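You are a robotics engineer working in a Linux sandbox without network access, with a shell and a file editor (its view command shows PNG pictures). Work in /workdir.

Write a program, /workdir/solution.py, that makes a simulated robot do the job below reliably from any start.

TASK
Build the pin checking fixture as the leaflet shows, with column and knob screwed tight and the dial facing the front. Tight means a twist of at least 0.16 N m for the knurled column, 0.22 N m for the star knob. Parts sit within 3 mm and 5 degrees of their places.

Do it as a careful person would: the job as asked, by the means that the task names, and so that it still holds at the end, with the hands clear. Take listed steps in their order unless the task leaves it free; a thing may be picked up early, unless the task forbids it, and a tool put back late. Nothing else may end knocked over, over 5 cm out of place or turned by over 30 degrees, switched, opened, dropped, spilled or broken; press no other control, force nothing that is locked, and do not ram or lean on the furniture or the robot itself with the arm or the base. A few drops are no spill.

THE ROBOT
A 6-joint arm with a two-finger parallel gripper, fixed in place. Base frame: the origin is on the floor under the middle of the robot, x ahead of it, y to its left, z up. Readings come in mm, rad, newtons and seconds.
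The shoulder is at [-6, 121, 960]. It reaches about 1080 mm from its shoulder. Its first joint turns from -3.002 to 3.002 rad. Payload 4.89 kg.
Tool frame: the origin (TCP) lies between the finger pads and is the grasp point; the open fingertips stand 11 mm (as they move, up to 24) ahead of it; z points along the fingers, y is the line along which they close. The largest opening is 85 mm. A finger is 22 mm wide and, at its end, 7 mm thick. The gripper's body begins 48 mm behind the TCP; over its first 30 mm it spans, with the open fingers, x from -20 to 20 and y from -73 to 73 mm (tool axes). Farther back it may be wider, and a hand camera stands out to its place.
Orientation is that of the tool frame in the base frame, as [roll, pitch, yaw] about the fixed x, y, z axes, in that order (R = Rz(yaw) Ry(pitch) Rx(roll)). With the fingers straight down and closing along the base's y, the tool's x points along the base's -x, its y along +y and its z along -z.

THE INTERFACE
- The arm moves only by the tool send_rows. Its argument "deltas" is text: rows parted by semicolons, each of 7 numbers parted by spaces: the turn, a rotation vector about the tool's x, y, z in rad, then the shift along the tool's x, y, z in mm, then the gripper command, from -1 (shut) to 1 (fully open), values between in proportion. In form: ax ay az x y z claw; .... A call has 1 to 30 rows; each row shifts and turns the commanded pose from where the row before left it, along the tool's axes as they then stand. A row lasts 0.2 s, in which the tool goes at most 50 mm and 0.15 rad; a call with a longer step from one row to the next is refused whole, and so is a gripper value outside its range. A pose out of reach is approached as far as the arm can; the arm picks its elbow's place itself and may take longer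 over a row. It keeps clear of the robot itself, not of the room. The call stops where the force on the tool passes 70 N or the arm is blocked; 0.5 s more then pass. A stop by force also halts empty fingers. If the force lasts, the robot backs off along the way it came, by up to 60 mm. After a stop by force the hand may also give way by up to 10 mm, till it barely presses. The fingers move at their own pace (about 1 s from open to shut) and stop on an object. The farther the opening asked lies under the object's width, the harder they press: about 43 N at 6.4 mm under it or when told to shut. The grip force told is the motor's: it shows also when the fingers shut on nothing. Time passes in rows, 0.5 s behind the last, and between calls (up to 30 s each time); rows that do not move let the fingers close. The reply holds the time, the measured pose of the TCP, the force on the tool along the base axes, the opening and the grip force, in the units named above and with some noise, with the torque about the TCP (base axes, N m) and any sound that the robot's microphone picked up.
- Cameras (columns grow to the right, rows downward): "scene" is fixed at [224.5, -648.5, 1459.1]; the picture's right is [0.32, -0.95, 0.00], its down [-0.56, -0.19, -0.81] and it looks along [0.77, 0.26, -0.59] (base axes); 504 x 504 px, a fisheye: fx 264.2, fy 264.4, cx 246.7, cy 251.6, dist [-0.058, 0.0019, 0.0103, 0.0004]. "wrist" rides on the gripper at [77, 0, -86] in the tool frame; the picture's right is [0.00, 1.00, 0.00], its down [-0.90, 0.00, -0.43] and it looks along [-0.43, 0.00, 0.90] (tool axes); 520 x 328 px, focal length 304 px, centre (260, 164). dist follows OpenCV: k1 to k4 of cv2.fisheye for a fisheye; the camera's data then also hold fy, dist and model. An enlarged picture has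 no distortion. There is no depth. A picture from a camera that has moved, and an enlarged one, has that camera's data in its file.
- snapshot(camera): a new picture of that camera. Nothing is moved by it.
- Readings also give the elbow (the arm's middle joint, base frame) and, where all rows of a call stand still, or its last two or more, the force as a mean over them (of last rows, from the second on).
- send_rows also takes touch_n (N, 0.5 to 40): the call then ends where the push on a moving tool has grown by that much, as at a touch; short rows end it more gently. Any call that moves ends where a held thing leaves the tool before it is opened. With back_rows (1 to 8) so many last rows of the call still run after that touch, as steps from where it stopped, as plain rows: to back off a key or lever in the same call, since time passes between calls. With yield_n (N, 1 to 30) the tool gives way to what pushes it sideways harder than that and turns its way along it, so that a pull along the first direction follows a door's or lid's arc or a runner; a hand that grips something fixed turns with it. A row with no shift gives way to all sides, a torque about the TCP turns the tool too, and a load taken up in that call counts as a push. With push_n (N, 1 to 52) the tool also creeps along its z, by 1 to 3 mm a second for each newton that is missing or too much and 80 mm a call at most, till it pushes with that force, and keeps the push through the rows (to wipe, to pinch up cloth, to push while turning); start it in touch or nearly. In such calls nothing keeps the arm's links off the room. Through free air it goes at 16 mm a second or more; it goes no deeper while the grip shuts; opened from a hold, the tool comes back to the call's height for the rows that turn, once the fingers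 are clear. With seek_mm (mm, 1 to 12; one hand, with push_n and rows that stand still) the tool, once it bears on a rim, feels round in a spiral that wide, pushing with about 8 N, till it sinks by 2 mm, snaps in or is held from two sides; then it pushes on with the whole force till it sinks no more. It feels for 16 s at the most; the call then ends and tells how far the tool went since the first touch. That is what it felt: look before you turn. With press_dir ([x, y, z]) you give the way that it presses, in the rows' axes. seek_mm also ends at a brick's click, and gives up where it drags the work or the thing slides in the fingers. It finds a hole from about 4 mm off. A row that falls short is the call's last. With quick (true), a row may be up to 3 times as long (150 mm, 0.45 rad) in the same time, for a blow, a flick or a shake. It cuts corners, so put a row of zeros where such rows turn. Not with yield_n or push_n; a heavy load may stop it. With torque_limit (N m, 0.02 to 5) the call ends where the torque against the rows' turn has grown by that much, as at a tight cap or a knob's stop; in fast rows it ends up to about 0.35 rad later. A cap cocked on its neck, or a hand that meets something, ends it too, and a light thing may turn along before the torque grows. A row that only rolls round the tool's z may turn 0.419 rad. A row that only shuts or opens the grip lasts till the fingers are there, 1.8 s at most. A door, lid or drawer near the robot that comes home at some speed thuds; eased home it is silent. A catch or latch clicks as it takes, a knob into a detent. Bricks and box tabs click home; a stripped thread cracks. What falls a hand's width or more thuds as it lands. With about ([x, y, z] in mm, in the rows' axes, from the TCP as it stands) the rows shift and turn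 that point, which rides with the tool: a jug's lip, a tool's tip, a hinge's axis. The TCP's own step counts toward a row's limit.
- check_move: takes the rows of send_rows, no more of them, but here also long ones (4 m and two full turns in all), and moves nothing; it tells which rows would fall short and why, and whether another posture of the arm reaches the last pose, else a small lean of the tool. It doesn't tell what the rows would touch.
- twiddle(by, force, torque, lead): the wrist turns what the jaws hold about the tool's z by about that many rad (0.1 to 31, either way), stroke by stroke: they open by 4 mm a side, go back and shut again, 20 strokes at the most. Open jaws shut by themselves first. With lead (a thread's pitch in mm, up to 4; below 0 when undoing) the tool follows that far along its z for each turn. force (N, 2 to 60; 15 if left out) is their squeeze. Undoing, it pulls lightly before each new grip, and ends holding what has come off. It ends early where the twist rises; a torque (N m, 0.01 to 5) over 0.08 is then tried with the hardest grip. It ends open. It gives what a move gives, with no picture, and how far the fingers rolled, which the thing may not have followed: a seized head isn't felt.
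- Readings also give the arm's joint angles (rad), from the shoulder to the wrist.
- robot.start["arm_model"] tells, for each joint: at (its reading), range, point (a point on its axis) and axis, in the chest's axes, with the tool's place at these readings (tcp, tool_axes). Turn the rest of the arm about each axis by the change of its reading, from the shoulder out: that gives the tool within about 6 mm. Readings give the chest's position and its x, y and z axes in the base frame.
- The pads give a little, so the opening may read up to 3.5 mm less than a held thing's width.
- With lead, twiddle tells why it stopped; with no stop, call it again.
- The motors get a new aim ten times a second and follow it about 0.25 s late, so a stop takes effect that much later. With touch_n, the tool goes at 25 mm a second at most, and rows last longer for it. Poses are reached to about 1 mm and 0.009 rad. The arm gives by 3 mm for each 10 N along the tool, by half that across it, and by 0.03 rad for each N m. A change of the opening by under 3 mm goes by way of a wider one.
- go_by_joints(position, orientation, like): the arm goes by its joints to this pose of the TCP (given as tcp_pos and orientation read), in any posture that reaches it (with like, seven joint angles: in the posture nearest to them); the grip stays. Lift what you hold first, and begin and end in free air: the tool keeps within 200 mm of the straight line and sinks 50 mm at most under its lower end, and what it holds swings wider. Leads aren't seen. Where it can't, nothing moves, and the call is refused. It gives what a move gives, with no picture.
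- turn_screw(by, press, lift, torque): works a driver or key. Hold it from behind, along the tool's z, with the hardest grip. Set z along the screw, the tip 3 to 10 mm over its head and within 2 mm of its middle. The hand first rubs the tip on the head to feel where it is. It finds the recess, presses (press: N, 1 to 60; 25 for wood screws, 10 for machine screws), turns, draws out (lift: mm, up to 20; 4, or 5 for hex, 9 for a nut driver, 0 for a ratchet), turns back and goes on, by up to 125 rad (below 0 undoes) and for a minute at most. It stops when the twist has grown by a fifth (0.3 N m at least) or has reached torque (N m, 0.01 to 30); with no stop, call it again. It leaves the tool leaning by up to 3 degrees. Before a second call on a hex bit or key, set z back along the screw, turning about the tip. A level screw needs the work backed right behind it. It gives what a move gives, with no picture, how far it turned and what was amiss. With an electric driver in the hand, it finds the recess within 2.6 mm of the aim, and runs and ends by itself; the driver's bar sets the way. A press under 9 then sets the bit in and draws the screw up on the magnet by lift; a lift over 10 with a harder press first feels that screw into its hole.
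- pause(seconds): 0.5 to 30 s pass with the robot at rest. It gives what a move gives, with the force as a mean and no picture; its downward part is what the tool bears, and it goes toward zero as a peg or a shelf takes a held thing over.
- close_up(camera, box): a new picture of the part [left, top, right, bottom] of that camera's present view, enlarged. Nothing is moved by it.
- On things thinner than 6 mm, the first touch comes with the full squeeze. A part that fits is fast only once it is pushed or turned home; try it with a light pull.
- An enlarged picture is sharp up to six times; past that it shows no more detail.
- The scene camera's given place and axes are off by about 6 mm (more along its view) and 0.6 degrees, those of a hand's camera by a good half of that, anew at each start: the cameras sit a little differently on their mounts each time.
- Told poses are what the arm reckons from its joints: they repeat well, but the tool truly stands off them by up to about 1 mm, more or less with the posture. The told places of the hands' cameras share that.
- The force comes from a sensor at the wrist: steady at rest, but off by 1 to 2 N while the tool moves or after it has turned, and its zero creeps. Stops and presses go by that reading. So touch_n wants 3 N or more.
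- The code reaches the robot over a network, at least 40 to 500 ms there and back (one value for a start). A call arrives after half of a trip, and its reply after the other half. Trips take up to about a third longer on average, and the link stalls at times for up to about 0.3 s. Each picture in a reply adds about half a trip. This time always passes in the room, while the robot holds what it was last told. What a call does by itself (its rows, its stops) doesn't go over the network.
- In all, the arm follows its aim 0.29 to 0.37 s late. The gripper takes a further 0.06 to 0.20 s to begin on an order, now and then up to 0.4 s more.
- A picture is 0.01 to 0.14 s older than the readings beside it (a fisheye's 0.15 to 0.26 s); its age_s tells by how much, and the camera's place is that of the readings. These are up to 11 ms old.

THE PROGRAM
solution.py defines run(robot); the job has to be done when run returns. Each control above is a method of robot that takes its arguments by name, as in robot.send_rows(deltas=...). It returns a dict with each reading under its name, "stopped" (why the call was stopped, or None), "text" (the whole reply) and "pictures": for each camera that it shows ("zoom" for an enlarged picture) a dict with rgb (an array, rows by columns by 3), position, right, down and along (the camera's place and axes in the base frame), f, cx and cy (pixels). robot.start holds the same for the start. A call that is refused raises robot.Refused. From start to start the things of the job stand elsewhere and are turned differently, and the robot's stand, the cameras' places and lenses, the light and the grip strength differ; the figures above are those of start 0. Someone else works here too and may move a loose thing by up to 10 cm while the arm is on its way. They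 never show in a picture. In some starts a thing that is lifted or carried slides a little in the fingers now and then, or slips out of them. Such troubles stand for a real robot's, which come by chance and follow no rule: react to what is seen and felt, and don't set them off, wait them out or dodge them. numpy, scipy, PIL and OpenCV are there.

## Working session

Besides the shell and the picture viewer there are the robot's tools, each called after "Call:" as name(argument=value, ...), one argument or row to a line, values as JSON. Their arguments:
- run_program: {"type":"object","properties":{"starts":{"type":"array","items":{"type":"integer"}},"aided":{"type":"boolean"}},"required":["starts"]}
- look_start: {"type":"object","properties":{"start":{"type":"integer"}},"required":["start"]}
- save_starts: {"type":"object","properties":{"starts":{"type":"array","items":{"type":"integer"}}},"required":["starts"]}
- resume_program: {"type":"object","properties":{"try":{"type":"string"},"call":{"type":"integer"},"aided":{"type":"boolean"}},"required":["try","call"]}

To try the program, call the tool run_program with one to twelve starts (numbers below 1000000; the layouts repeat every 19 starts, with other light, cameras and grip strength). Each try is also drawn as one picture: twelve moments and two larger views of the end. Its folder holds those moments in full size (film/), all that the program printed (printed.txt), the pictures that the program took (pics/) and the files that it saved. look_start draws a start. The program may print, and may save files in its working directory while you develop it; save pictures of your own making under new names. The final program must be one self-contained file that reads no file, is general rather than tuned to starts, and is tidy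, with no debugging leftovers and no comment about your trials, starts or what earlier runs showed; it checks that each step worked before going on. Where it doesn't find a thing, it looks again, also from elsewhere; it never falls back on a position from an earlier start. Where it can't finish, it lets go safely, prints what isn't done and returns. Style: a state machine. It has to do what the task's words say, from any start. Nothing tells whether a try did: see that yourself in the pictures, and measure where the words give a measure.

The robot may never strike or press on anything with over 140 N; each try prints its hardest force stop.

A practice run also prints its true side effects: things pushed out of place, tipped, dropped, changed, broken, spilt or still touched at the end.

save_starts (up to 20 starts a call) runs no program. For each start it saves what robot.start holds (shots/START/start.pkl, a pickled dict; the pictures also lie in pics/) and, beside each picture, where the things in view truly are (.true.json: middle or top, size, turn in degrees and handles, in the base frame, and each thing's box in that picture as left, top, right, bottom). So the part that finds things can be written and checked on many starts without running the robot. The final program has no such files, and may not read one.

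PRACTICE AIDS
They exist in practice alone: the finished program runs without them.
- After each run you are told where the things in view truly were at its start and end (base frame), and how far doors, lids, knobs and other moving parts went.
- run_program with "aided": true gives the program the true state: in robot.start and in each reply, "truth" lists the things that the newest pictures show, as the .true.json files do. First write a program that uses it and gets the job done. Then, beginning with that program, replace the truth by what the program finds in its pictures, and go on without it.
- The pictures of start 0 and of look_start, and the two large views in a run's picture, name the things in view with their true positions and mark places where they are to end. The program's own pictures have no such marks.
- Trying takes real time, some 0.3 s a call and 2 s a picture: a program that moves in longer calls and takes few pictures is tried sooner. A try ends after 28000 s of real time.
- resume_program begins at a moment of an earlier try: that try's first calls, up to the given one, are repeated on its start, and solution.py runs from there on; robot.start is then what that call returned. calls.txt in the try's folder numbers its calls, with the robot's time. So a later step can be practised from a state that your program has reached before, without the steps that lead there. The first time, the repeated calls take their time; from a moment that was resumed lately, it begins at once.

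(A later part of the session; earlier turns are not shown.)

Call:
run_program(
  starts=[402,403,404,405,406,407,408,409,410,411,412,413],
  aided=false,
)

```text
start 402: the program ran to its end; ended at 1126 s after 477 calls; force stops 0; side effects: none; picture: runs/050_start402/film.png
truly, at the start (base frame, mm): fixture base middle [566.0, 21.0, 759.0], turned 30.0 degrees; vee block middle [702.0, 440.0, 753.0], turned 53.0 degrees; vee block middle [531.0, 463.0, 753.0], turned 93.0 degrees; reference pin middle [517.0, 554.0, 763.0], turned -27.0 degrees; end stop middle [754.0, 280.0, 764.0], turned 42.0 degrees; guide rod middle [723.0, 88.0, 788.0], turned -92.0 degrees; height sleeve middle [652.0, 388.0, 750.0], turned -34.0 degrees; gauge arm middle [884.0, -51.0, 747.0], turned -171.0 degrees; thick washer middle [827.0, 636.0, 744.0], turned 164.0 degrees; brass bush middle [449.0, 157.0, 751.0], turned 152.0 degrees; dial gauge middle [629.0, 280.0, 750.0], turned 33.0 degrees; knurled column middle [663.0, 494.0, 783.0], turned 32.0 degrees; star knob middle [660.0, 576.0, 752.0], turned -54.0 degrees; parts block middle [721.0, 8.0, 767.0], turned -92.0 degrees
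truly, at the end (base frame, mm): fixture base middle [566.0, 22.0, 759.0], turned 30.0 degrees; vee block middle [570.0, -20.0, 771.0], turned 30.0 degrees; vee block middle [599.0, -2.0, 771.0], turned 30.0 degrees; reference pin middle [585.0, -11.0, 785.0], turned -60.0 degrees; end stop middle [557.0, -28.0, 776.0], turned -4.0 degrees; guide rod middle [539.0, 66.0, 790.0], turned 46.0 degrees; gauge arm middle [562.0, 27.0, 821.0], turned 31.0 degrees; thick washer middle [556.0, 39.0, 833.0], turned 76.0 degrees; brass bush middle [585.0, -11.0, 826.0], turned -178.0 degrees; dial gauge middle [585.0, -11.0, 848.0], turned 31.0 degrees; knurled column middle [556.0, 39.0, 808.0], turned 64.0 degrees; star knob middle [556.0, 39.0, 850.0], turned -53.0 degrees; parts block middle [721.0, 8.0, 767.0], turned -92.0 degrees; blue lead middle [536.0, -295.0, 743.0]
knurled column: twisted with 0.47 N m
height sleeve, grip: the fingers shut to 0 mm, not to 24 mm
star knob: twisted with 0.27 N m
The fixture is built.

start 403: the program ran to its end; ended at 1028 s after 439 calls; force stops 0; side effects: none; picture: runs/050_start403/film.png
truly, at the start (base frame, mm): fixture base middle [481.0, 290.0, 759.0], turned 57.0 degrees; vee block middle [525.0, 526.0, 753.0], turned -36.0 degrees; vee block middle [480.0, 469.0, 753.0], turned -71.0 degrees; reference pin middle [502.0, 603.0, 763.0], turned -19.0 degrees; end stop middle [493.0, -94.0, 764.0], turned -127.0 degrees; guide rod middle [550.0, 28.0, 788.0], turned -87.0 degrees; height sleeve middle [663.0, 240.0, 750.0], turned -117.0 degrees; gauge arm middle [647.0, 150.0, 747.0], turned 146.0 degrees; thick washer middle [699.0, 520.0, 744.0], turned -125.0 degrees; brass bush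 middle [748.0, 164.0, 751.0], turned -105.0 degrees; dial gauge middle [713.0, -10.0, 750.0], turned 1.0 degrees; knurled column middle [553.0, 475.0, 783.0], turned 99.0 degrees; star knob middle [726.0, 440.0, 752.0], turned 52.0 degrees; parts block middle [554.0, -52.0, 767.0], turned -87.0 degrees; blue plug middle [625.0, -227.0, 747.0], turned -90.0 degrees; diameter gauge head middle [755.0, -315.0, 788.0], turned -90.0 degrees
truly, at the end (base frame, mm): fixture base middle [480.0, 290.0, 759.0], turned 57.0 degrees; vee block middle [521.0, 284.0, 771.0], turned -123.0 degrees; vee block middle [503.0, 256.0, 771.0], turned -123.0 degrees; reference pin middle [512.0, 270.0, 785.0], turned -33.0 degrees; end stop middle [494.0, 242.0, 776.0], turned -70.0 degrees; guide rod middle [437.0, 319.0, 790.0], turned 57.0 degrees; height sleeve middle [464.0, 302.0, 804.0], turned -58.0 degrees; gauge arm middle [475.0, 294.0, 821.0], turned 57.0 degrees; thick washer middle [464.0, 301.0, 833.0], turned 157.0 degrees; brass bush middle [512.0, 270.0, 826.0], turned -47.0 degrees; dial gauge middle [512.0, 270.0, 848.0], turned 57.0 degrees; knurled column middle [464.0, 301.0, 808.0], turned 156.0 degrees; star knob middle [464.0, 301.0, 850.0], turned 35.0 degrees; parts block middle [554.0, -52.0, 767.0], turned -87.0 degrees; pin cradle middle [502.0, 603.0, 750.0], turned -109.0 degrees
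knurled column: twisted with 0.36 N m
star knob: twisted with 0.30 N m
The fixture is built.

start 404: the program ran to its end; ended at 1328 s after 484 calls; force stops 0; side effects: none; picture: runs/050_start404/film.png
truly, at the start (base frame, mm): fixture base middle [751.0, 122.0, 759.0], turned -105.0 degrees; vee block middle [577.0, 343.0, 753.0], turned -173.0 degrees; reference pin middle [596.0, 454.0, 763.0], turned 1.0 degrees; end stop middle [775.0, -312.0, 764.0], turned 164.0 degrees; guide rod middle [777.0, -94.0, 788.0], turned -88.0 degrees; gauge arm middle [573.0, -180.0, 747.0], turned 157.0 degrees; dial gauge middle [528.0, -37.0, 750.0], turned -136.0 degrees; knurled column middle [678.0, 357.0, 783.0], turned 111.0 degrees; star knob middle [715.0, 425.0, 752.0], turned -165.0 degrees; pin cradle middle [596.0, 454.0, 750.0], turned -89.0 degrees
truly, at the end (base frame, mm): fixture base middle [751.0, 122.0, 759.0], turned -105.0 degrees; vee block middle [710.0, 116.0, 771.0], turned 75.0 degrees; reference pin middle [714.0, 131.0, 785.0], turned 165.0 degrees; end stop middle [723.0, 163.0, 776.0], turned 88.0 degrees; guide rod middle [801.0, 109.0, 790.0], turned 15.0 degrees; height sleeve middle [770.0, 117.0, 804.0], turned 178.0 degrees; gauge arm middle [757.0, 121.0, 821.0], turned -105.0 degrees; thick washer middle [770.0, 117.0, 833.0], turned 168.0 degrees; brass bush middle [714.0, 132.0, 826.0], turned -176.0 degrees; dial gauge middle [714.0, 132.0, 848.0], turned -105.0 degrees; knurled column middle [770.0, 117.0, 808.0], turned 6.0 degrees; star knob middle [770.0, 117.0, 850.0], turned 50.0 degrees; leaflet middle [994.0, 13.0, 873.0], turned -94.0 degrees; parts block middle [780.0, -174.0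, 767.0], turned -88.0 degrees
reference pin, carry: the arm did not get there (stopped in row 16: the held thing left the tool; the commanded pose is now the measured one)
knurled column: twisted with 0.39 N m
star knob: twisted with 0.27 N m
The fixture is built.

start 405: the program ran to its end; ended at 1095 s after 446 calls; force stops 0; side effects: none; picture: runs/050_start405/film.png
truly, at the start (base frame, mm): fixture base middle [594.0, 110.0, 759.0], turned -90.0 degrees; vee block middle [485.0, 22.0, 753.0], turned -86.0 degrees; vee block middle [468.0, 77.0, 753.0], turned 19.0 degrees; reference pin middle [524.0, 377.0, 763.0], turned -18.0 degrees; end stop middle [561.0, 209.0, 764.0], turned -26.0 degrees; guide rod middle [641.0, -58.0, 788.0], turned -93.0 degrees; height sleeve middle [755.0, 117.0, 750.0], turned -156.0 degrees; gauge arm middle [434.0, -77.0, 747.0], turned -157.0 degrees; thick washer middle [721.0, 39.0, 744.0], turned -54.0 degrees; brass bush middle [633.0, -292.0, 751.0], turned 110.0 degrees; dial gauge middle [723.0, -84.0, 750.0], turned 1.0 degrees; knurled column middle [739.0, 191.0, 783.0], turned 142.0 degrees; star knob middle [724.0, 279.0, 752.0], turned 87.0 degrees; parts block middle [636.0, -138.0, 767.0], turned -93.0 degrees; blue plug middle [625.0, -377.0, 747.0], turned -90.0 degrees; blue lead middle [486.0, -445.0, 743.0]
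truly, at the end (base frame, mm): fixture base middle [594.0, 110.0, 759.0], turned -90.0 degrees; vee block middle [556.0, 93.0, 771.0], turned -90.0 degrees; vee block middle [556.0, 127.0, 771.0], turned 90.0 degrees; reference pin middle [556.0, 109.0, 785.0], turned 180.0 degrees; end stop middle [556.0, 143.0, 776.0], turned -116.0 degrees; guide rod middle [646.0, 110.0, 790.0], turned 0.0 degrees; height sleeve middle [614.0, 110.0, 804.0], turned 99.0 degrees; gauge arm middle [601.0, 110.0, 821.0], turned -90.0 degrees; thick washer middle [614.0, 110.0, 833.0], turned -99.0 degrees; brass bush middle [556.0, 110.0, 826.0], turned 155.0 degrees; dial gauge middle [557.0, 110.0, 848.0], turned -90.0 degrees; knurled column middle [614.0, 110.0, 808.0], turned 54.0 degrees; star knob middle [614.0, 110.0, 850.0], turned -59.0 degrees; leaflet middle [892.0, 15.0, 873.0], turned -91.0 degrees; parts block middle [636.0, -138.0, 767.0], turned -93.0 degrees; pin cradle middle [524.0, 377.0, 750.0], turned -107.0 degrees
knurled column: twisted with 0.34 N m
star knob: twisted with 0.32 N m
The fixture is built.

start 406: the program ran to its end; ended at 1669 s after 642 calls; force stops 0; side effects: none; picture: runs/050_start406/film.png
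truly, at the start (base frame, mm): fixture base middle [765.0, 202.0, 759.0], turned 110.0 degrees; vee block middle [654.0, 434.0, 753.0], turned 41.0 degrees; vee block middle [852.0, 481.0, 753.0], turned 96.0 degrees; reference pin middle [572.0, 449.0, 763.0], turned 28.0 degrees; end stop middle [556.0, 54.0, 764.0], turned -179.0 degrees; guide rod middle [791.0, 7.0, 788.0], turned -102.0 degrees; height sleeve middle [685.0, 518.0, 750.0], turned 75.0 degrees; gauge arm middle [632.0, -82.0, 747.0], turned -81.0 degrees; thick washer middle [509.0, 550.0, 744.0], turned 180.0 degrees; brass bush middle [597.0, 41.0, 751.0], turned 165.0 degrees; dial gauge middle [831.0, -97.0, 750.0], turned 165.0 degrees; knurled column middle [624.0, 275.0, 783.0], turned 71.0 degrees; star knob middle [689.0, 340.0, 752.0], turned 102.0 degrees; pin cradle middle [573.0, 449.0, 750.0], turned -62.0 degrees
truly, at the end (base frame, mm): fixture base middle [765.0, 202.0, 759.0], turned 110.0 degrees; vee block middle [807.0, 198.0, 771.0], turned 110.0 degrees; vee block middle [795.0, 231.0, 771.0], turned 110.0 degrees; reference pin middle [801.0, 215.0, 785.0], turned -160.0 degrees; end stop middle [812.0, 184.0, 776.0], turned -51.0 degrees; guide rod middle [716.0, 184.0, 790.0], turned 65.0 degrees; height sleeve middle [746.0, 195.0, 804.0], turned -175.0 degrees; gauge arm middle [759.0, 200.0, 821.0], turned 110.0 degrees; thick washer middle [746.0, 195.0, 833.0], turned 154.0 degrees; brass bush middle [801.0, 214.0, 826.0], turned -160.0 degrees; dial gauge middle [801.0, 214.0, 848.0], turned 110.0 degrees; knurled column middle [746.0, 195.0, 808.0], turned 167.0 degrees; star knob middle [746.0, 195.0, 850.0], turned 144.0 degrees; leaflet middle [1032.0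, 127.0, 873.0], turned -97.0 degrees; parts block middle [775.0, -72.0, 767.0], turned -102.0 degrees
knurled column: twisted with 0.27 N m
thick washer, grip: the fingers shut to 0 mm, not to 26 mm
star knob: twisted with 0.28 N m
dial gauge: it sits 221.6 mm and 96.7 degrees off its place
The fixture is built.

start 407: the program ran to its end; ended at 1221 s after 511 calls; force stops 0; side effects: none; picture: runs/050_start407/film.png
truly, at the start (base frame, mm): fixture base middle [454.0, 459.0, 759.0], turned 24.0 degrees; vee block middle [423.0, 280.0, 753.0], turned -111.0 degrees; vee block middle [604.0, 496.0, 753.0], turned -17.0 degrees; reference pin middle [402.0, 611.0, 763.0], turned 11.0 degrees; end stop middle [338.0, 124.0, 764.0], turned 119.0 degrees; guide rod middle [464.0, 75.0, 788.0], turned -72.0 degrees; height sleeve middle [394.0, 695.0, 750.0], turned -95.0 degrees; gauge arm middle [638.0, 111.0, 747.0], turned 7.0 degrees; thick washer middle [704.0, 523.0, 744.0], turned -43.0 degrees; brass bush middle [701.0, 207.0, 751.0], turned 162.0 degrees; dial gauge middle [523.0, 252.0, 750.0], turned 134.0 degrees; knurled column middle [587.0, 396.0, 783.0], turned 115.0 degrees; star knob middle [692.0, 588.0, 752.0], turned 144.0 degrees; pin cradle middle [402.0, 611.0, 750.0], turned -79.0 degrees
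truly, at the end (base frame, mm): fixture base middle [454.0, 459.0, 759.0], turned 24.0 degrees; vee block middle [485.0, 431.0, 771.0], turned -156.0 degrees; vee block middle [454.0, 417.0, 771.0], turned -156.0 degrees; reference pin middle [471.0, 424.0, 785.0], turned 114.0 degrees; end stop middle [440.0, 411.0, 776.0], turned 153.0 degrees; guide rod middle [433.0, 506.0, 790.0], turned 27.0 degrees; height sleeve middle [446.0, 477.0, 804.0], turned -71.0 degrees; gauge arm middle [452.0, 465.0, 821.0], turned 24.0 degrees; thick washer middle [446.0, 477.0, 833.0], turned 26.0 degrees; brass bush middle [470.0, 424.0, 826.0], turned -96.0 degrees; dial gauge middle [470.0, 424.0, 848.0], turned 25.0 degrees; knurled column middle [446.0, 477.0, 808.0], turned 139.0 degrees; star knob middle [446.0, 477.0, 850.0], turned 125.0 degrees; pin cradle middle [401.0, 611.0, 750.0], turned -79.0 degrees; leaflet middle [871.0, 372.0, 873.0], turned -98.0 degrees
left vee block, carry: the arm did not get there (stopped in row 26: the held thing left the tool; the commanded pose is now the measured one)
end stop, lift: it has slipped out of the fingers
knurled column: twisted with 0.40 N m
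star knob: twisted with 0.27 N m
The fixture is built.

start 408: the program ran to its end; ended at 1264 s after 521 calls; force stops 0; side effects: none; picture: runs/050_start408/film.png
truly, at the start (base frame, mm): fixture base middle [544.0, 210.0, 759.0], turned -90.0 degrees; vee block middle [556.0, 566.0, 753.0], turned -5.0 degrees; vee block middle [586.0, 368.0, 753.0], turned -143.0 degrees; reference pin middle [426.0, 495.0, 763.0], turned -21.0 degrees; end stop middle [323.0, 72.0, 764.0], turned 158.0 degrees; guide rod middle [625.0, 12.0, 788.0], turned -92.0 degrees; height sleeve middle [665.0, 321.0, 750.0], turned 24.0 degrees; gauge arm middle [375.0, 150.0, 747.0], turned 111.0 degrees; thick washer middle [631.0, 90.0, 744.0], turned -61.0 degrees; dial gauge middle [477.0, 19.0, 750.0], turned -156.0 degrees; knurled column middle [701.0, 373.0, 783.0], turned 116.0 degrees; star knob middle [682.0, 506.0, 752.0], turned -46.0 degrees; pin cradle middle [426.0, 495.0, 750.0], turned -111.0 degrees
truly, at the end (base frame, mm): fixture base middle [544.0, 210.0, 759.0], turned -90.0 degrees; vee block middle [506.0, 227.0, 771.0], turned 90.0 degrees; vee block middle [506.0, 193.0, 771.0], turned 90.0 degrees; reference pin middle [506.0, 210.0, 785.0], turned 180.0 degrees; end stop middle [506.0, 243.0, 776.0], turned -110.0 degrees; guide rod middle [596.0, 210.0, 790.0], turned -92.0 degrees; height sleeve middle [564.0, 210.0, 804.0], turned -65.0 degrees; gauge arm middle [551.0, 210.0, 821.0], turned -90.0 degrees; thick washer middle [564.0, 210.0, 833.0], turned -28.0 degrees; brass bush middle [506.0, 210.0, 826.0], turned 105.0 degrees; dial gauge middle [506.0, 210.0, 848.0], turned -90.0 degrees; knurled column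 middle [564.0, 210.0, 808.0], turned 30.0 degrees; star knob middle [564.0, 210.0, 850.0], turned -177.0 degrees; leaflet middle [879.0, 190.0, 873.0], turned -83.0 degrees; parts block middle [622.0, -68.0, 767.0], turned -92.0 degrees
left vee block, carry: it has slipped out of the fingers
knurled column: twisted with 0.35 N m
star knob: twisted with 0.30 N m
The fixture is built.

start 409: the program ran to its end; ended at 1099 s after 472 calls; force stops 0; side effects: none; picture: runs/050_start409/film.png
truly, at the start (base frame, mm): fixture base middle [674.0, 279.0, 759.0], turned 160.0 degrees; vee block middle [714.0, 434.0, 753.0], turned -78.0 degrees; vee block middle [914.0, 541.0, 753.0], turned 66.0 degrees; reference pin middle [627.0, 518.0, 763.0], turned -3.0 degrees; end stop middle [765.0, -80.0, 764.0], turned 25.0 degrees; guide rod middle [834.0, -29.0, 788.0], turned -81.0 degrees; height sleeve middle [643.0, 155.0, 750.0], turned 9.0 degrees; gauge arm middle [626.0, -34.0, 747.0], turned -125.0 degrees; thick washer middle [757.0, 478.0, 744.0], turned -26.0 degrees; dial gauge middle [706.0, 80.0, 750.0], turned -91.0 degrees; knurled column middle [883.0, 337.0, 783.0], turned 123.0 degrees; star knob middle [846.0, 431.0, 752.0], turned 51.0 degrees
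truly, at the end (base frame, mm): fixture base middle [673.0, 278.0, 759.0], turned 160.0 degrees; vee block middle [670.0, 320.0, 771.0], turned -20.0 degrees; vee block middle [703.0, 308.0, 771.0], turned 160.0 degrees; reference pin middle [686.0, 314.0, 785.0], turned -110.0 degrees; end stop middle [717.0, 303.0, 776.0], turned -111.0 degrees; guide rod middle [656.0, 230.0, 790.0], turned 160.0 degrees; height sleeve middle [666.0, 259.0, 804.0], turned 112.0 degrees; gauge arm middle [672.0, 272.0, 821.0], turned 159.0 degrees; thick washer middle [667.0, 260.0, 833.0], turned -48.0 degrees; brass bush middle [688.0, 314.0, 826.0], turned 44.0 degrees; dial gauge middle [688.0, 314.0, 848.0], turned 160.0 degrees; knurled column middle [667.0, 260.0, 808.0], turned -92.0 degrees; star knob middle [667.0, 260.0, 850.0], turned 75.0 degrees; pin cradle middle [628.0, 518.0, 750.0], turned -93.0 degrees
knurled column: twisted with 0.35 N m
star knob: twisted with 0.31 N m
The fixture is built.

start 410: the program ran to its end; ended at 1373 s after 501 calls; force stops 0; side effects: none; picture: runs/050_start410/film.png
truly, at the start (base frame, mm): fixture base middle [641.0, 129.0, 759.0], turned -87.0 degrees; vee block middle [811.0, 270.0, 753.0], turned -147.0 degrees; vee block middle [772.0, 513.0, 753.0], turned -30.0 degrees; reference pin middle [576.0, 503.0, 763.0], turned -7.0 degrees; height sleeve middle [739.0, 444.0, 750.0], turned 71.0 degrees; gauge arm middle [736.0, -129.0, 747.0], turned -168.0 degrees; dial gauge middle [836.0, -221.0, 750.0], turned -137.0 degrees; knurled column middle [808.0, 324.0, 783.0], turned -134.0 degrees; star knob middle [678.0, 409.0, 752.0], turned -93.0 degrees; pin cradle middle [576.0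, 503.0, 750.0], turned -97.0 degrees
truly, at the end (base frame, mm): fixture base middle [641.0, 129.0, 759.0], turned -87.0 degrees; vee block middle [604.0, 111.0, 771.0], turned 93.0 degrees; reference pin middle [603.0, 128.0, 785.0], turned 3.0 degrees; end stop middle [601.0, 160.0, 776.0], turned 86.0 degrees; guide rod middle [693.0, 132.0, 790.0], turned -88.0 degrees; height sleeve middle [661.0, 130.0, 804.0], turned 104.0 degrees; gauge arm middle [648.0, 130.0, 821.0], turned -87.0 degrees; thick washer middle [661.0, 131.0, 833.0], turned -9.0 degrees; brass bush middle [603.0, 127.0, 826.0], turned -2.0 degrees; dial gauge middle [603.0, 127.0, 848.0], turned -87.0 degrees; knurled column middle [661.0, 131.0, 808.0], turned 138.0 degrees; star knob middle [661.0, 131.0, 850.0], turned 128.0 degrees; parts block middle [867.0, -29.0, 767.0], turned -95.0 degrees
end stop, lift: it has slipped out of the fingers
knurled column: twisted with 0.39 N m
star knob: twisted with 0.29 N m
The fixture is built.

start 411: the program ran to its end; ended at 1591 s after 615 calls; force stops 0; side effects: none; picture: runs/050_start411/film.png
truly, at the start (base frame, mm): fixture base middle [539.0, 235.0, 759.0], turned -17.0 degrees; vee block middle [420.0, 487.0, 753.0], turned -8.0 degrees; vee block middle [607.0, 490.0, 753.0], turned -161.0 degrees; end stop middle [669.0, 41.0, 764.0], turned 159.0 degrees; guide rod middle [622.0, -33.0, 788.0], turned -66.0 degrees; height sleeve middle [419.0, 321.0, 750.0], turned -179.0 degrees; gauge arm middle [523.0, -18.0, 747.0], turned -180.0 degrees; thick washer middle [557.0, 107.0, 744.0], turned 10.0 degrees; brass bush middle [711.0, 95.0, 751.0], turned 162.0 degrees; dial gauge middle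 [477.0, -170.0, 750.0], turned -93.0 degrees; knurled column middle [612.0, 389.0, 783.0], turned 104.0 degrees; star knob middle [795.0, 378.0, 752.0], turned 170.0 degrees; parts block middle [654.0, -106.0, 767.0], turned -66.0 degrees; leaflet middle [901.0, 127.0, 873.0], turned -90.0 degrees
truly, at the end (base frame, mm): fixture base middle [539.0, 235.0, 759.0], turned -17.0 degrees; vee block middle [544.0, 194.0, 771.0], turned 163.0 degrees; vee block middle [511.0, 204.0, 771.0], turned 163.0 degrees; reference pin middle [528.0, 199.0, 785.0], turned -107.0 degrees; end stop middle [497.0, 209.0, 776.0], turned 170.0 degrees; guide rod middle [555.0, 285.0, 790.0], turned 79.0 degrees; height sleeve middle [545.0, 254.0, 804.0], turned 28.0 degrees; gauge arm middle [541.0, 241.0, 821.0], turned -18.0 degrees; thick washer middle [545.0, 254.0, 833.0], turned 126.0 degrees; dial gauge middle [528.0, 199.0, 848.0], turned -18.0 degrees; knurled column middle [545.0, 254.0, 808.0], turned 90.0 degrees; star knob middle [545.0, 254.0, 850.0], turned -102.0 degrees; leaflet middle [901.0, 127.0, 873.0], turned -90.0 degrees; pin cradle middle [534.0, 500.0, 750.0], turned -118.0 degrees; parts block middle [654.0, -106.0, 767.0], turned -66.0 degrees
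knurled column, lift: it has slipped out of the fingers
knurled column: twisted with 0.34 N m
star knob, carry: the arm did not get there (stopped in row 8: the held thing left the tool; the commanded pose is now the measured one)
star knob: twisted with 0.31 N m
The fixture is built.

start 412: the program ran to its end; ended at 1701 s after 552 calls; force stops 0; side effects: none; picture: runs/050_start412/film.png
truly, at the start (base frame, mm): fixture base middle [484.0, 356.0, 759.0], turned 88.0 degrees; vee block middle [395.0, 546.0, 753.0], turned 172.0 degrees; vee block middle [560.0, 169.0, 753.0], turned -22.0 degrees; reference pin middle [458.0, 540.0, 763.0], turned 21.0 degrees; end stop middle [618.0, -202.0, 764.0], turned -102.0 degrees; guide rod middle [679.0, 52.0, 788.0], turned -86.0 degrees; height sleeve middle [680.0, 490.0, 750.0], turned -34.0 degrees; gauge arm middle [513.0, 9.0, 747.0], turned 30.0 degrees; thick washer middle [666.0, 325.0, 744.0], turned -56.0 degrees; dial gauge middle [645.0, 224.0, 750.0], turned -155.0 degrees; knurled column middle [765.0, 305.0, 783.0], turned -96.0 degrees; star knob middle [608.0, 509.0, 752.0], turned 96.0 degrees; pin cradle middle [458.0, 540.0, 750.0], turned -69.0 degrees
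truly, at the end (base frame, mm): fixture base middle [484.0, 356.0, 759.0], turned 88.0 degrees; vee block middle [523.0, 372.0, 771.0], turned 88.0 degrees; vee block middle [521.0, 338.0, 771.0], turned -92.0 degrees; reference pin middle [522.0, 355.0, 785.0], turned -2.0 degrees; end stop middle [521.0, 323.0, 776.0], turned -14.0 degrees; guide rod middle [432.0, 358.0, 790.0], turned 89.0 degrees; gauge arm middle [477.0, 356.0, 821.0], turned 88.0 degrees; thick washer middle [464.0, 357.0, 833.0], turned -13.0 degrees; brass bush middle [522.0, 355.0, 826.0], turned 97.0 degrees; dial gauge middle [522.0, 354.0, 848.0], turned 88.0 degrees; knurled column middle [464.0, 357.0, 808.0], turned -24.0 degrees; star knob middle [464.0, 357.0, 850.0], turned 124.0 degrees; pin cradle middle [458.0, 540.0, 750.0], turned -69.0 degrees
left vee block, examine: it is not where it was seen
left vee block, examine: it is not where it was seen
left vee block, examine: it is not where it was seen
left vee block, examine: it is not where it was seen
left vee block, examine: it is not where it was seen
left vee block, examine: it is not where it was seen
knurled column: twisted with 0.43 N m
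star knob: twisted with 0.28 N m
The fixture is built.

start 413: the program ran to its end; ended at 1334 s after 548 calls; force stops 0; side effects: none; picture: runs/050_start413/film.png
truly, at the start (base frame, mm): fixture base middle [597.0, 211.0, 759.0], turned 112.0 degrees; vee block middle [583.0, 72.0, 753.0], turned 125.0 degrees; vee block middle [780.0, 276.0, 753.0], turned 36.0 degrees; reference pin middle [655.0, 502.0, 763.0], turned -36.0 degrees; end stop middle [543.0, -23.0, 764.0], turned -98.0 degrees; guide rod middle [810.0, 57.0, 788.0], turned -82.0 degrees; gauge arm middle [698.0, 16.0, 747.0], turned -21.0 degrees; dial gauge middle [817.0, -210.0, 750.0], turned 117.0 degrees; knurled column middle [661.0, 341.0, 783.0], turned -72.0 degrees; star knob middle [729.0, 390.0, 752.0], turned 67.0 degrees
truly, at the end (base frame, mm): fixture base middle [597.0, 211.0, 759.0], turned 112.0 degrees; vee block middle [626.0, 241.0, 771.0], turned 112.0 degrees; vee block middle [639.0, 209.0, 771.0], turned 112.0 degrees; reference pin middle [632.0, 225.0, 785.0], turned 22.0 degrees; end stop middle [645.0, 195.0, 776.0], turned -123.0 degrees; guide rod middle [549.0, 191.0, 790.0], turned 52.0 degrees; height sleeve middle [578.0, 203.0, 804.0], turned 53.0 degrees; gauge arm middle [698.0, 16.0, 747.0], turned -21.0 degrees; thick washer middle [860.0, 371.0, 744.0], turned -124.0 degrees; brass bush middle [695.0, -29.0, 765.0], turned 145.0 degrees; dial gauge middle [817.0, -210.0, 750.0], turned 117.0 degrees; knurled column middle [579.0, 203.0, 808.0], turned 24.0 degrees; star knob middle [729.0, 390.0, 752.0], turned 67.0 degrees; parts block middle [821.0, -22.0, 767.0], turned -82.0 degrees; leaflet middle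 [1033.0, 67.0, 873.0], turned -90.0 degrees; blue plug middle [725.0, -327.0, 747.0], turned -90.0 degrees
knurled column: twisted with 0.29 N m
brass bush, examine: it is not where it was seen
brass bush, examine: it is not where it was seen
brass bush, examine: it is not where it was seen
brass bush, examine: it is not where it was seen
brass bush, examine: it is not where it was seen
brass bush, examine: it is not where it was seen
brass bush, examine: it is not where it was seen
brass bush, examine: it is not where it was seen
brass bush, examine: it is not where it was seen
brass bush, examine: it is not where it was seen
brass bush, examine: it is not where it was seen
brass bush, examine: it is not where it was seen
brass bush, examine: it is not where it was seen
brass bush, examine: it is not where it was seen
brass bush, examine: it is not where it was seen
brass bush, examine: it is not where it was seen
brass bush, examine: it is not where it was seen
brass bush, examine: it is not where it was seen
brass bush, examine: it is not where it was seen
brass bush, examine: it is not where it was seen
brass bush, examine: it is not where it was seen
brass bush, examine: it is not where it was seen
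brass bush, examine: it is not where it was seen
brass bush, examine: it is not where it was seen
Not done: gauge arm, thick washer, star knob, brass bush, dial gauge
```

```bash
cd /workdir && cmp solution.py final_050.py && echo same && wc -l solution.py src/*.py && ls runs/050_start413 && cat runs/050_start413/printed.txt | head -80
```

```text
same
  2192 solution.py
   165 src/a_geom.py
   223 src/b_kinds.py
   482 src/c_vision.py
   362 src/d_world.py
   141 src/e_arm.py
   265 src/f_plan.py
   576 src/g_job.py
  4406 total
calls.txt
film
film.png
pics
printed.txt
solution.py
knurled column: twisted with 0.29 N m
brass bush, examine: it is not where it was seen
brass bush, examine: it is not where it was seen
brass bush, examine: it is not where it was seen
brass bush, examine: it is not where it was seen
brass bush, examine: it is not where it was seen
brass bush, examine: it is not where it was seen
brass bush, examine: it is not where it was seen
brass bush, examine: it is not where it was seen
brass bush, examine: it is not where it was seen
brass bush, examine: it is not where it was seen
brass bush, examine: it is not where it was seen
brass bush, examine: it is not where it was seen
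brass bush, examine: it is not where it was seen
brass bush, examine: it is not where it was seen
brass bush, examine: it is not where it was seen
brass bush, examine: it is not where it was seen
brass bush, examine: it is not where it was seen
brass bush, examine: it is not where it was seen
brass bush, examine: it is not where it was seen
brass bush, examine: it is not where it was seen
brass bush, examine: it is not where it was seen
brass bush, examine: it is not where it was seen
brass bush, examine: it is not where it was seen
brass bush, examine: it is not where it was seen
Not done: gauge arm, thick washer, star knob, brass bush, dial gauge
```

```bash
cd /workdir && cat src/d_world.py
```

```text
# ---------------------------------------------------------------- what lies where

class World:
    """The things on the bench, and how they are found in pictures."""

    def __init__(self):
        def thing(name, kind, seat=None):
            return Thing(name, KINDS[kind], seat)

        self.base, self.block, self.cradle, self.leaflet = (thing(n, n) for n in ('base', 'block', 'cradle', 'leaflet'))
        self.parts = [
            thing('left vee block', 'vee', shift(-17, -38, 18)),
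            thing('right vee block', 'vee', shift(17, -38, 18)),
            thing('end stop', 'stop', shift(-32.5, -38, 11.5)),
            thing('reference pin', 'pin', shift(0, -38, 45.3) @ turn(y=QUARTER)),
            thing('knurled column', 'column', shift(0, 20, 24)),
            thing('guide rod', 'rod', shift(0, 52, 8)),
            thing('height sleeve', 'sleeve', shift(0, 20, 54)),
            thing('gauge arm', 'arm', shift(0, 6.8, 74)),
            thing('thick washer', 'washer', shift(0, 20, 88)),
            thing('star knob', 'knob', shift(0, 20, 97)),
            thing('brass bush', 'bush', shift(0, -38, 76)),
            thing('dial gauge', 'dial', shift(0, -38, 129.3)),
        ]
        self.named = {part.name: part for part in self.parts}
        for name, host, mouth in (('gauge arm', 'guide rod', (0, 0, 85)), ('brass bush', 'gauge arm', (0, -45, 14)),
                                  ('dial gauge', 'brass bush', (0, 0, 22))):
            self.named[name].host, self.named[name].mouth = self.named[host], mouth
        self.things = [self.base, self.block, self.cradle, self.leaflet] + self.parts
        for name, holder, place in (('guide rod', self.block, shift(-80, 0, 6)),
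                                    ('reference pin', self.cradle, shift(z=23.4) @ turn(y=QUARTER))):
            self.named[name].carrier, self.named[name].place = holder, place
        self.grid = np.stack(np.meshgrid(np.arange(200, 1200, 5.0), np.arange(-500, 900, 5.0), [BENCH],
                                         indexing='ij'), -1)[:, :, 0]
        self.bare = np.zeros(self.grid.shape[:2], bool)
        self.on_bench = np.ones_like(self.bare)
        self.clutter, self.cables = np.zeros_like(self.bare), np.zeros_like(self.bare)
        self.border = None
        self.overview = []      # the views of the survey

    def bodies(self, *without):
        return [thing.body for thing in self.things if thing.pose is not None and thing not in without]

    def sightings(self, views, paint, height=0.0):
        """For each cell of the grid, raised to a height over the bench: how many of the views show a paint there."""
        return sum((view.shows(pixels) & view.read(view.paints[paint], pixels)).astype(np.float32)
                   for view in views for pixels in [view.project(self.grid + height * UP)])

    def map_bench(self, views):
        """Notes where the views show bare bench; the bench's border is drawn round that."""
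        self.bare |= self.sightings(views, 'bare') > 0
        solid = cv2.morphologyEx(self.bare.view(np.uint8), cv2.MORPH_OPEN, np.ones((7, 7)))
        _, labels, stats, _ = cv2.connectedComponentsWithStats(solid)
        top = labels == 1 + stats[1:, cv2.CC_STAT_AREA].argmax()
        self.border = cv2.convexHull(self.grid[top][:, :2].astype(np.float32))

    def inside_border(self, point):
        """How far a point lies inside the bench's border."""
        return cv2.pointPolygonTest(self.border, (float(point[0]), float(point[1])), True)

    def gap(self, points, enough, without):
        """The least distance of the points from the known things, or `enough` if it is more than that."""
        low, high = points.min(0), points.max(0)
        gap = enough
        for shape, pose in self.bodies(*without):
            middle = apply(pose, shape.middle)
            if norm(middle - np.clip(middle, low, high)) < shape.radius + enough:
                gap = min(gap, shape.gap(apply(inverse(pose), points), enough))
        return gap

    def cells(self, points):
        places = np.round((points[..., :2] - self.grid[0, 0, :2]) / 5).astype(int)
        return tuple(np.moveaxis(np.clip(places, 0, np.array(self.bare.shape) - 1), -1, 0))

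    def footprints(self, bodies):
        mask = np.zeros(self.bare.shape, np.uint8)
        for shape, pose in bodies:
            cv2.fillConvexPoly(mask, cv2.convexHull(np.c_[self.cells(apply(pose, shape.points))[::-1]].astype(np.int32)), 1)
        return mask

    def mark_clutter(self):
        """Notes the patches of the bench that are neither bare nor beside a known thing; and cables, which are too
        thin for that, by their colours."""
        top = np.zeros(self.bare.shape, np.uint8)
        cv2.fillConvexPoly(top, np.c_[self.cells(self.border[:, 0])[::-1]].astype(np.int32), 1)
        self.on_bench = top.view(bool)
        explained = cv2.dilate(self.footprints(self.bodies()), np.ones((5, 5))).view(bool)
        rest = self.on_bench & ~self.bare & ~explained
        self.clutter = cv2.morphologyEx(rest.view(np.uint8), cv2.MORPH_OPEN, np.ones((4, 4))).view(bool)
        for view in self.overview:
            pixels = view.project(self.grid + 3 * UP)
            strange = view.paints['vivid'] & ~view.covered(self.bodies() + view.hand)
            self.cables |= view.shows(pixels) & view.read(strange, pixels) & ~explained

    def risk(self, points):
        """A cost for points that hang low over clutter, whose height isn't known."""
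        heights = points[self.clutter[self.cells(points)], 2]
        return 6 * max(0.0, 1 - (heights.min() - BENCH) / 130) if len(heights) else 0.0

    def free_spots(self, part):
        """A few roomy places on the bench, within easy reach and not where the part is."""
        free = self.on_bench & ~self.clutter & ~self.cables & ~self.footprints(self.bodies()).view(bool)
        room = 5 * cv2.distanceTransform(free.view(np.uint8), cv2.DIST_L2, 5)
        radius = np.hypot(self.grid[..., 0] - SHOULDER[0], self.grid[..., 1])
        score = np.minimum(room, 130) - np.maximum(abs(radius - 570) - 90, 0) / 2
        score[room < part.kind.shape.radius + 15] = -math.inf
        spots = []
        while len(spots) < 3 and score.max() > -math.inf:
            spots.append(self.grid[np.unravel_index(score.argmax(), score.shape)])
            score[np.linalg.norm(self.grid - spots[-1], axis=2) < 70] = -math.inf
        return spots

    def share_hidden(self, thing, eye):
        points = apply(thing.pose, thing.kind.shape.cloud[::9])
        hidden = np.zeros(len(points), bool)
        for shape, pose in self.bodies(thing):
            hidden |= shape.covers(apply(inverse(pose), points), apply(inverse(pose), eye), 0)
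        return hidden.mean()

    def riders(self, thing):
        return [part for part in self.parts if part.carrier is thing]

    def fit(self, thing, views, spread, pose=None, margin=0.02):
        """Fits a thing, with all that rides on it, to the views: near a pose, or near where it is thought to be.
        A pose in which it looks nearly the same is taken if that fits better by the margin."""
        pose = thing.pose if pose is None else pose
        riders = self.riders(thing)
        finds = [match(thing.kind.shape, start, views, self.bodies(thing, *riders), spread,
                       riders=[(rider.kind.shape, start @ rider.place) for rider in riders])
                 for start in [pose] + [pose @ double for double in thing.kind.doubles]]
        return max(finds, key=lambda found: found.support + margin * (found is finds[0]))

    def heights_along(self, view, pixel, thing):
        """The heights of the flat tops, near a pixel's ray, on which the thing could rest."""
        heights = {BENCH}
        for shape, pose in self.bodies(thing, self.leaflet) if thing.kind.grips else ():
            for top in {round(apply(pose, piece)[:, 2].max()) for piece in shape.groups[0] if shape.radius > 50}:
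                if shape.distance(apply(inverse(pose), [view.at_height(pixel, top + 8)]))[0] < 25:
                    heights.add(top)
        return heights

    def lookalikes(self, thing):
        """The middles of the other things of the same paint."""
        return [other.middle for other in self.things
                if other is not thing and other.pose is not None and other.kind.paint == thing.kind.paint]

    def has_room(self, thing, pose):
        """Whether the thing would lie inside no other at a pose."""
        cloud = apply(pose, thing.kind.shape.cloud)
        return all((shape.distance(apply(inverse(other), cloud)) < -4).mean() < 0.08
                   for shape, other in self.bodies(thing, *self.riders(thing)))

    def is_borne(self, thing, pose):
        """Whether the thing could rest at a pose: with its weight over where it touches the bench or other things."""
        shape = thing.kind.shape
        cloud, weight = apply(pose, shape.cloud), apply(pose, shape.pivot)
        touching = (cloud[:, 2] < BENCH + 2) & (self.inside_border(weight) > -10)
        for other, place in self.bodies(thing, self.leaflet, *self.riders(thing)):
            if norm(apply(place, other.middle) - weight) < other.radius + 2 * shape.radius:
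                touching |= other.distance(apply(inverse(place), cloud)) < 2.5
        if not touching.any() or cloud[:, 2].min() < BENCH - 2:
            return False
        return cv2.pointPolygonTest(cv2.convexHull(cloud[touching, :2].astype(np.float32)), weight[:2].tolist(), True) > -3

    def judge(self, thing, pose, views, spread):
        """Fits the thing near a pose; the match's support is lessened where the paint is wrong."""
        found = self.fit(thing, views, spread, pose)
        if found.support > 0.3:
            found.support *= paint_borne_out(thing.kind, found.pose, views, self.bodies(thing))
        return found

    def traces(self, thing, view, paint, gaps=9):
        """The pixels of a paint that may belong to a thing. On the bench any sharp detail may be steel, with gaps
        of some pixels in it; on the base and the holders, any glint away from the base's edges."""
        mask = view.paints[paint]
        if paint == 'steel':
            mask = (mask | view.detail) & ~view.covered(self.bodies(thing))
            if thing.last_rest is not None:
                mask |= view.glints & ~view.covered(self.bodies(thing, self.base, self.block, self.cradle))
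                mask &= ~view.lines(self.base.body)
        if paint in ('steel', 'dark', 'white'):
            mask = mask & ~view.covered(view.hand)
        mask = cv2.morphologyEx(mask.view(np.uint8), cv2.MORPH_OPEN, np.ones((2, 2)))
        return cv2.morphologyEx(mask, cv2.MORPH_CLOSE, np.ones((gaps, gaps) if paint == 'steel' else (3, 3))).view(bool)

    def candidates(self, thing, views, rests):
        """Poses that the thing's paint suggests in the views, the likeliest first."""
        found, taken = [], self.lookalikes(thing)
        for view in views:
            empty = view.paints['bare'] | view.covered(self.bodies(thing)) & ~view.detail
            for blob in blobs(self.traces(thing, view, thing.kind.paint)):
                pixel = centroid(blob)
                spot = view.at_height(pixel, BENCH + 10)
                if self.inside_border(spot) < -40 or any(
                        norm(view.project(middle) - pixel) < 6 * view.focal / norm(spot - view.eye) for middle in taken):
                    continue
                for rest, height in itertools.product(rests, self.heights_along(view, pixel, thing)):
                    found += guesses(thing.kind, rest, height, view, blob, empty)
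        return [pose for _, pose in sorted(found, key=lambda f: -f[0])]

    def doubt(self, thing, pose):
        """How much a find counts less: for having misled before, and for being there already in the survey if
        the thing was elsewhere then. It doesn't count at all where a thing like it is known to be."""
        shape = thing.kind.shape
        middle = apply(pose, shape.middle)
        if any(norm(middle - taken) < 10 for taken in self.lookalikes(thing)):
            return 1.0
        misled = sum(norm(middle - lead) < shape.radius for lead in thing.false_leads) if thing.pose is None else 0
        doubt = min(0.15 * misled, 0.35)
        if thing.last_rest is not None and norm(middle - apply(thing.last_rest, shape.middle)) > shape.radius:
            doubt += np.clip(support([(shape, pose)], self.overview, [])[0] - 0.35, 0, 0.3)
        return doubt

    def search(self, thing, views, rests, *likely):
        """The best match of a thing anywhere in the views: at a likely pose, or resting in one of the given ways."""
        shape, best, tried = thing.kind.shape, Match(None), []
        spread = level(4 + shape.radius / 7, 9)
        known = [pose for pose in (thing.pose, thing.last_rest, *likely) if pose is not None]
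        for k, pose in enumerate(known + self.candidates(thing, views, rests)):
            marks = apply(pose, [shape.low, shape.high])
            if any(abs(marks - old).max() < 4 for old in tried):
                continue
            tried.append(marks)
            found = self.judge(thing, pose, views, spread)
            found.support -= self.doubt(thing, found.pose)
            if found.support > best.support and found.seen > 0.35 and (
                    k < len(known) or self.is_borne(thing, found.pose) and self.has_room(thing, found.pose)):
                best = found
            if best.support > 0.9 or len(tried) >= 24:
                break
        return best

    def settle(self, part, pose, views):
        """Fits a part that may lie in any way, from a rough pose."""
        found = self.fit(part, views, (3, 3, 3, 0.1, 0.1, 0.1), pose)
        found = self.judge(part, found.pose, views, (1.5, 1.5, 1.5, 0.05, 0.05, 0.05))
        found.support -= self.doubt(part, found.pose) + 0.04
        if found.support > 0.4 and not (self.has_room(part, found.pose) and self.is_borne(part, found.pose)):
            found.support -= 0.12
        return found if found.seen > 0.35 else Match(None)

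    def discover(self, part, views, centre, reach):
        """The best match of a part within reach of a point, however it lies. Its usual ways to rest go first."""
        kind = part.kind
        best = self.search(part, views, kind.rests, self.base.pose @ part.seat)
        if best.support < 0.88:
            paints = {kind.paint, 'steel' if kind.painted else kind.paint}
            traces = [(view, np.any([self.traces(part, view, paint, round(6 * view.focal / norm(centre - view.eye)) | 1)
                                     for paint in paints], 0)) for view in views]
            space = Space(kind.shape, traces, self.bodies(part), centre, reach)
            space.costs[~self.on_bench[self.cells(space.points)]] = space.WORST
            poses = [pose for point in space.leads() for pose in space.poses(point)]
            best = best_of(best, *(self.settle(part, pose, views) for pose in poses))
        if 0.45 < best.support < 0.8:
            rolls = [kind.shape.spun(*axis * angle) for axis in np.eye(3) for angle in (-0.7, -0.35, 0.35, 0.7)]
            best = best_of(best, *(self.settle(part, best.pose @ roll, views) for roll in rolls))
        return Match(kind.usual(best.pose), best.support, best.seen) if best.support else best

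    def find(self, thing, views):
        """Notes the pose of a thing if the views show it standing as usual."""
        found = self.search(thing, views, thing.kind.rests[:1])
        thing.pose = found.pose if found.support > 0.52 else None

    def find_roughly(self, thing):
        """Finds a thing by single views of the survey: for use while these don't agree yet."""
        found = max((self.search(thing, [view], thing.kind.rests[:1]) for view in self.overview),
                    key=lambda f: f.support * f.seen)
        thing.pose = found.pose if found.support * found.seen > 0.3 else None

    def find_leaflet(self):
        """Finds the leaflet by its leaning front, which faces the robot: white, with bare bench before its foot."""
        views, (foot, _, ridge) = self.overview, self.leaflet.kind.shape.points[:3]
        ends = [foot - [0, 12, 0], *(foot + np.outer(np.linspace(0.1, 0.8, 8) ** 2, ridge - foot))]
        layers = [self.sightings(views, 'white', z) - 3 * self.sightings(views, 'bare', z) for _, _, z in ends]
        layers[0] *= -1
        best, pose = -math.inf, None
        for angle in np.arange(-135, -44, 2) * DEGREE:
            score = 0
            for end, layer in zip(ends, layers):
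                line = apply(turn(z=angle), np.linspace(end, end * [-1, 1, 1], 85))
                kernel = np.zeros((101, 101), np.float32)
                kernel[tuple(np.round(line[:, :2] / 5 + 50).astype(int).T)] = 1
                score += cv2.filter2D(layer, -1, kernel / kernel.sum(), borderType=cv2.BORDER_CONSTANT)
            if score.max() > best:
                best, pose = score.max(), shift(*self.grid[np.unravel_index(score.argmax(), score.shape)]) @ turn(z=angle)
        found = self.fit(self.leaflet, views, level(20, 3), pose)
        self.leaflet.pose = found.pose if found.support > 0.3 else None

    def find_all(self):
        self.find_leaflet()
        for thing in sorted(self.things, key=lambda t: (t.kind.paint == 'steel', -t.kind.shape.radius)):
            if thing.place is None and thing is not self.leaflet:
                self.find(thing, self.overview)
        self.mark_clutter()

    def refresh(self, views, wanted):
        """Follows up the things that have been moved, and looks for those that are missing."""
        for thing in self.things:
            if thing.carrier is not None or thing is self.leaflet:
                continue
            if thing.pose is not None:
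                showing = [view for view in views if view.shows(view.project(thing.middle), 20)]
                found = self.judge(thing, thing.pose, showing, level(4, 5))
                if thing is wanted and found.support > 0.55:
                    thing.pose = found.pose
                if found.support > 0.55 or found.seen < 0.5:
                    continue
                bare = [view.paints['bare'][view.silhouette(thing.kind.shape.pieces, thing.pose)] for view in showing]
                if thing is wanted or any(pixels.mean() > 0.4 for pixels in bare):
                    thing.lose()
            if thing.pose is None:
                self.find(thing, views)

    def neighbours(self, part):
        """The (gap, part) pairs of the other loose parts within a hand's room of a part, the nearest first."""
        gaps = [(min(part.gap_to(other, 40), other.gap_to(part, 40)), other) for other in self.parts
                if other is not part and other.carrier is None and other.pose is not None]
        return sorted((pair for pair in gaps if pair[0] < 40), key=lambda pair: pair[0])

    def play(self, part):
        """The level shift by which the part's host stands off its own seat, where the two meet."""
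        if not part.host:
            return np.zeros(3)
        return (apply(part.host.pose, part.mouth) - apply(self.base.pose @ part.host.seat, part.mouth)) * [1, 1, 0]

    def engaged(self, part):
        """Whether the part is on or in its place, though not necessarily home."""
        offset = part.pose[:3, 3] - (self.base.pose @ part.seat)[:3, 3]
        return norm(offset[:2]) < 5 and offset[2] < max(part.kind.entry - 4, 2)

    def misfit(self, part, pose):
        """How far a pose is from the part's seat: in mm beside and above it, and in degrees."""
        kind, seat = part.kind, self.base.pose @ part.seat
        offset = inverse(seat) @ pose
        angle = math.acos(min(1.0, abs(offset[2, 2]) if kind is KINDS['pin'] else offset[2, 2]))
        if kind.sides in (1, 2):
            angle = math.hypot(angle, wrap(heading(offset) * kind.sides) / kind.sides)
        way = np.subtract(*(apply(p, kind.mark or kind.shape.middle) for p in (pose, seat)))
        return norm(way[:2]), abs(way[2]), angle / DEGREE

    def sits_well(self, part, pose):
        beside, above, degrees = self.misfit(part, pose)
        return beside < part.kind.tolerance and above < 2.8 and degrees < 4.5

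    def measure(self, part, wide, close):
        """Fits a part that was left in the fixture: where it was left, cocked, stuck higher up, or anywhere near."""
        shape, spread = part.kind.shape, (2.5, 2.5, 3.5, 0.04, 0.04, 0.15)
        best = self.fit(part, wide + close, spread, margin=0.06)
        cocked = [shift(z=3) @ part.pose @ shape.spun(*axis * angle) for axis in np.eye(3)[:2] for angle in (-0.16, 0.16)]
        stuck = [shift(z=height) @ part.pose for height in range(6, int(part.kind.entry) + 4, 6)]
        for starts, enough in ((cocked, 0.92), (stuck, 0.7)):
            for start in starts if best.support < enough else ():
                found = self.fit(part, wide + close, spread, start, margin=0.06)
                if found.support > best.support + 0.08 and found.seen > 0.35:
                    best = found
        if best.support > 0.7:
            return best
        lead = self.discover(part, wide, part.middle, shape.radius + 22)
        found = self.fit(part, wide + close, (1, 1, 1, 0.02, 0.02, 0.02), lead.pose)
        return found if found.support > max(best.support + 0.15, 0.65) else best
```

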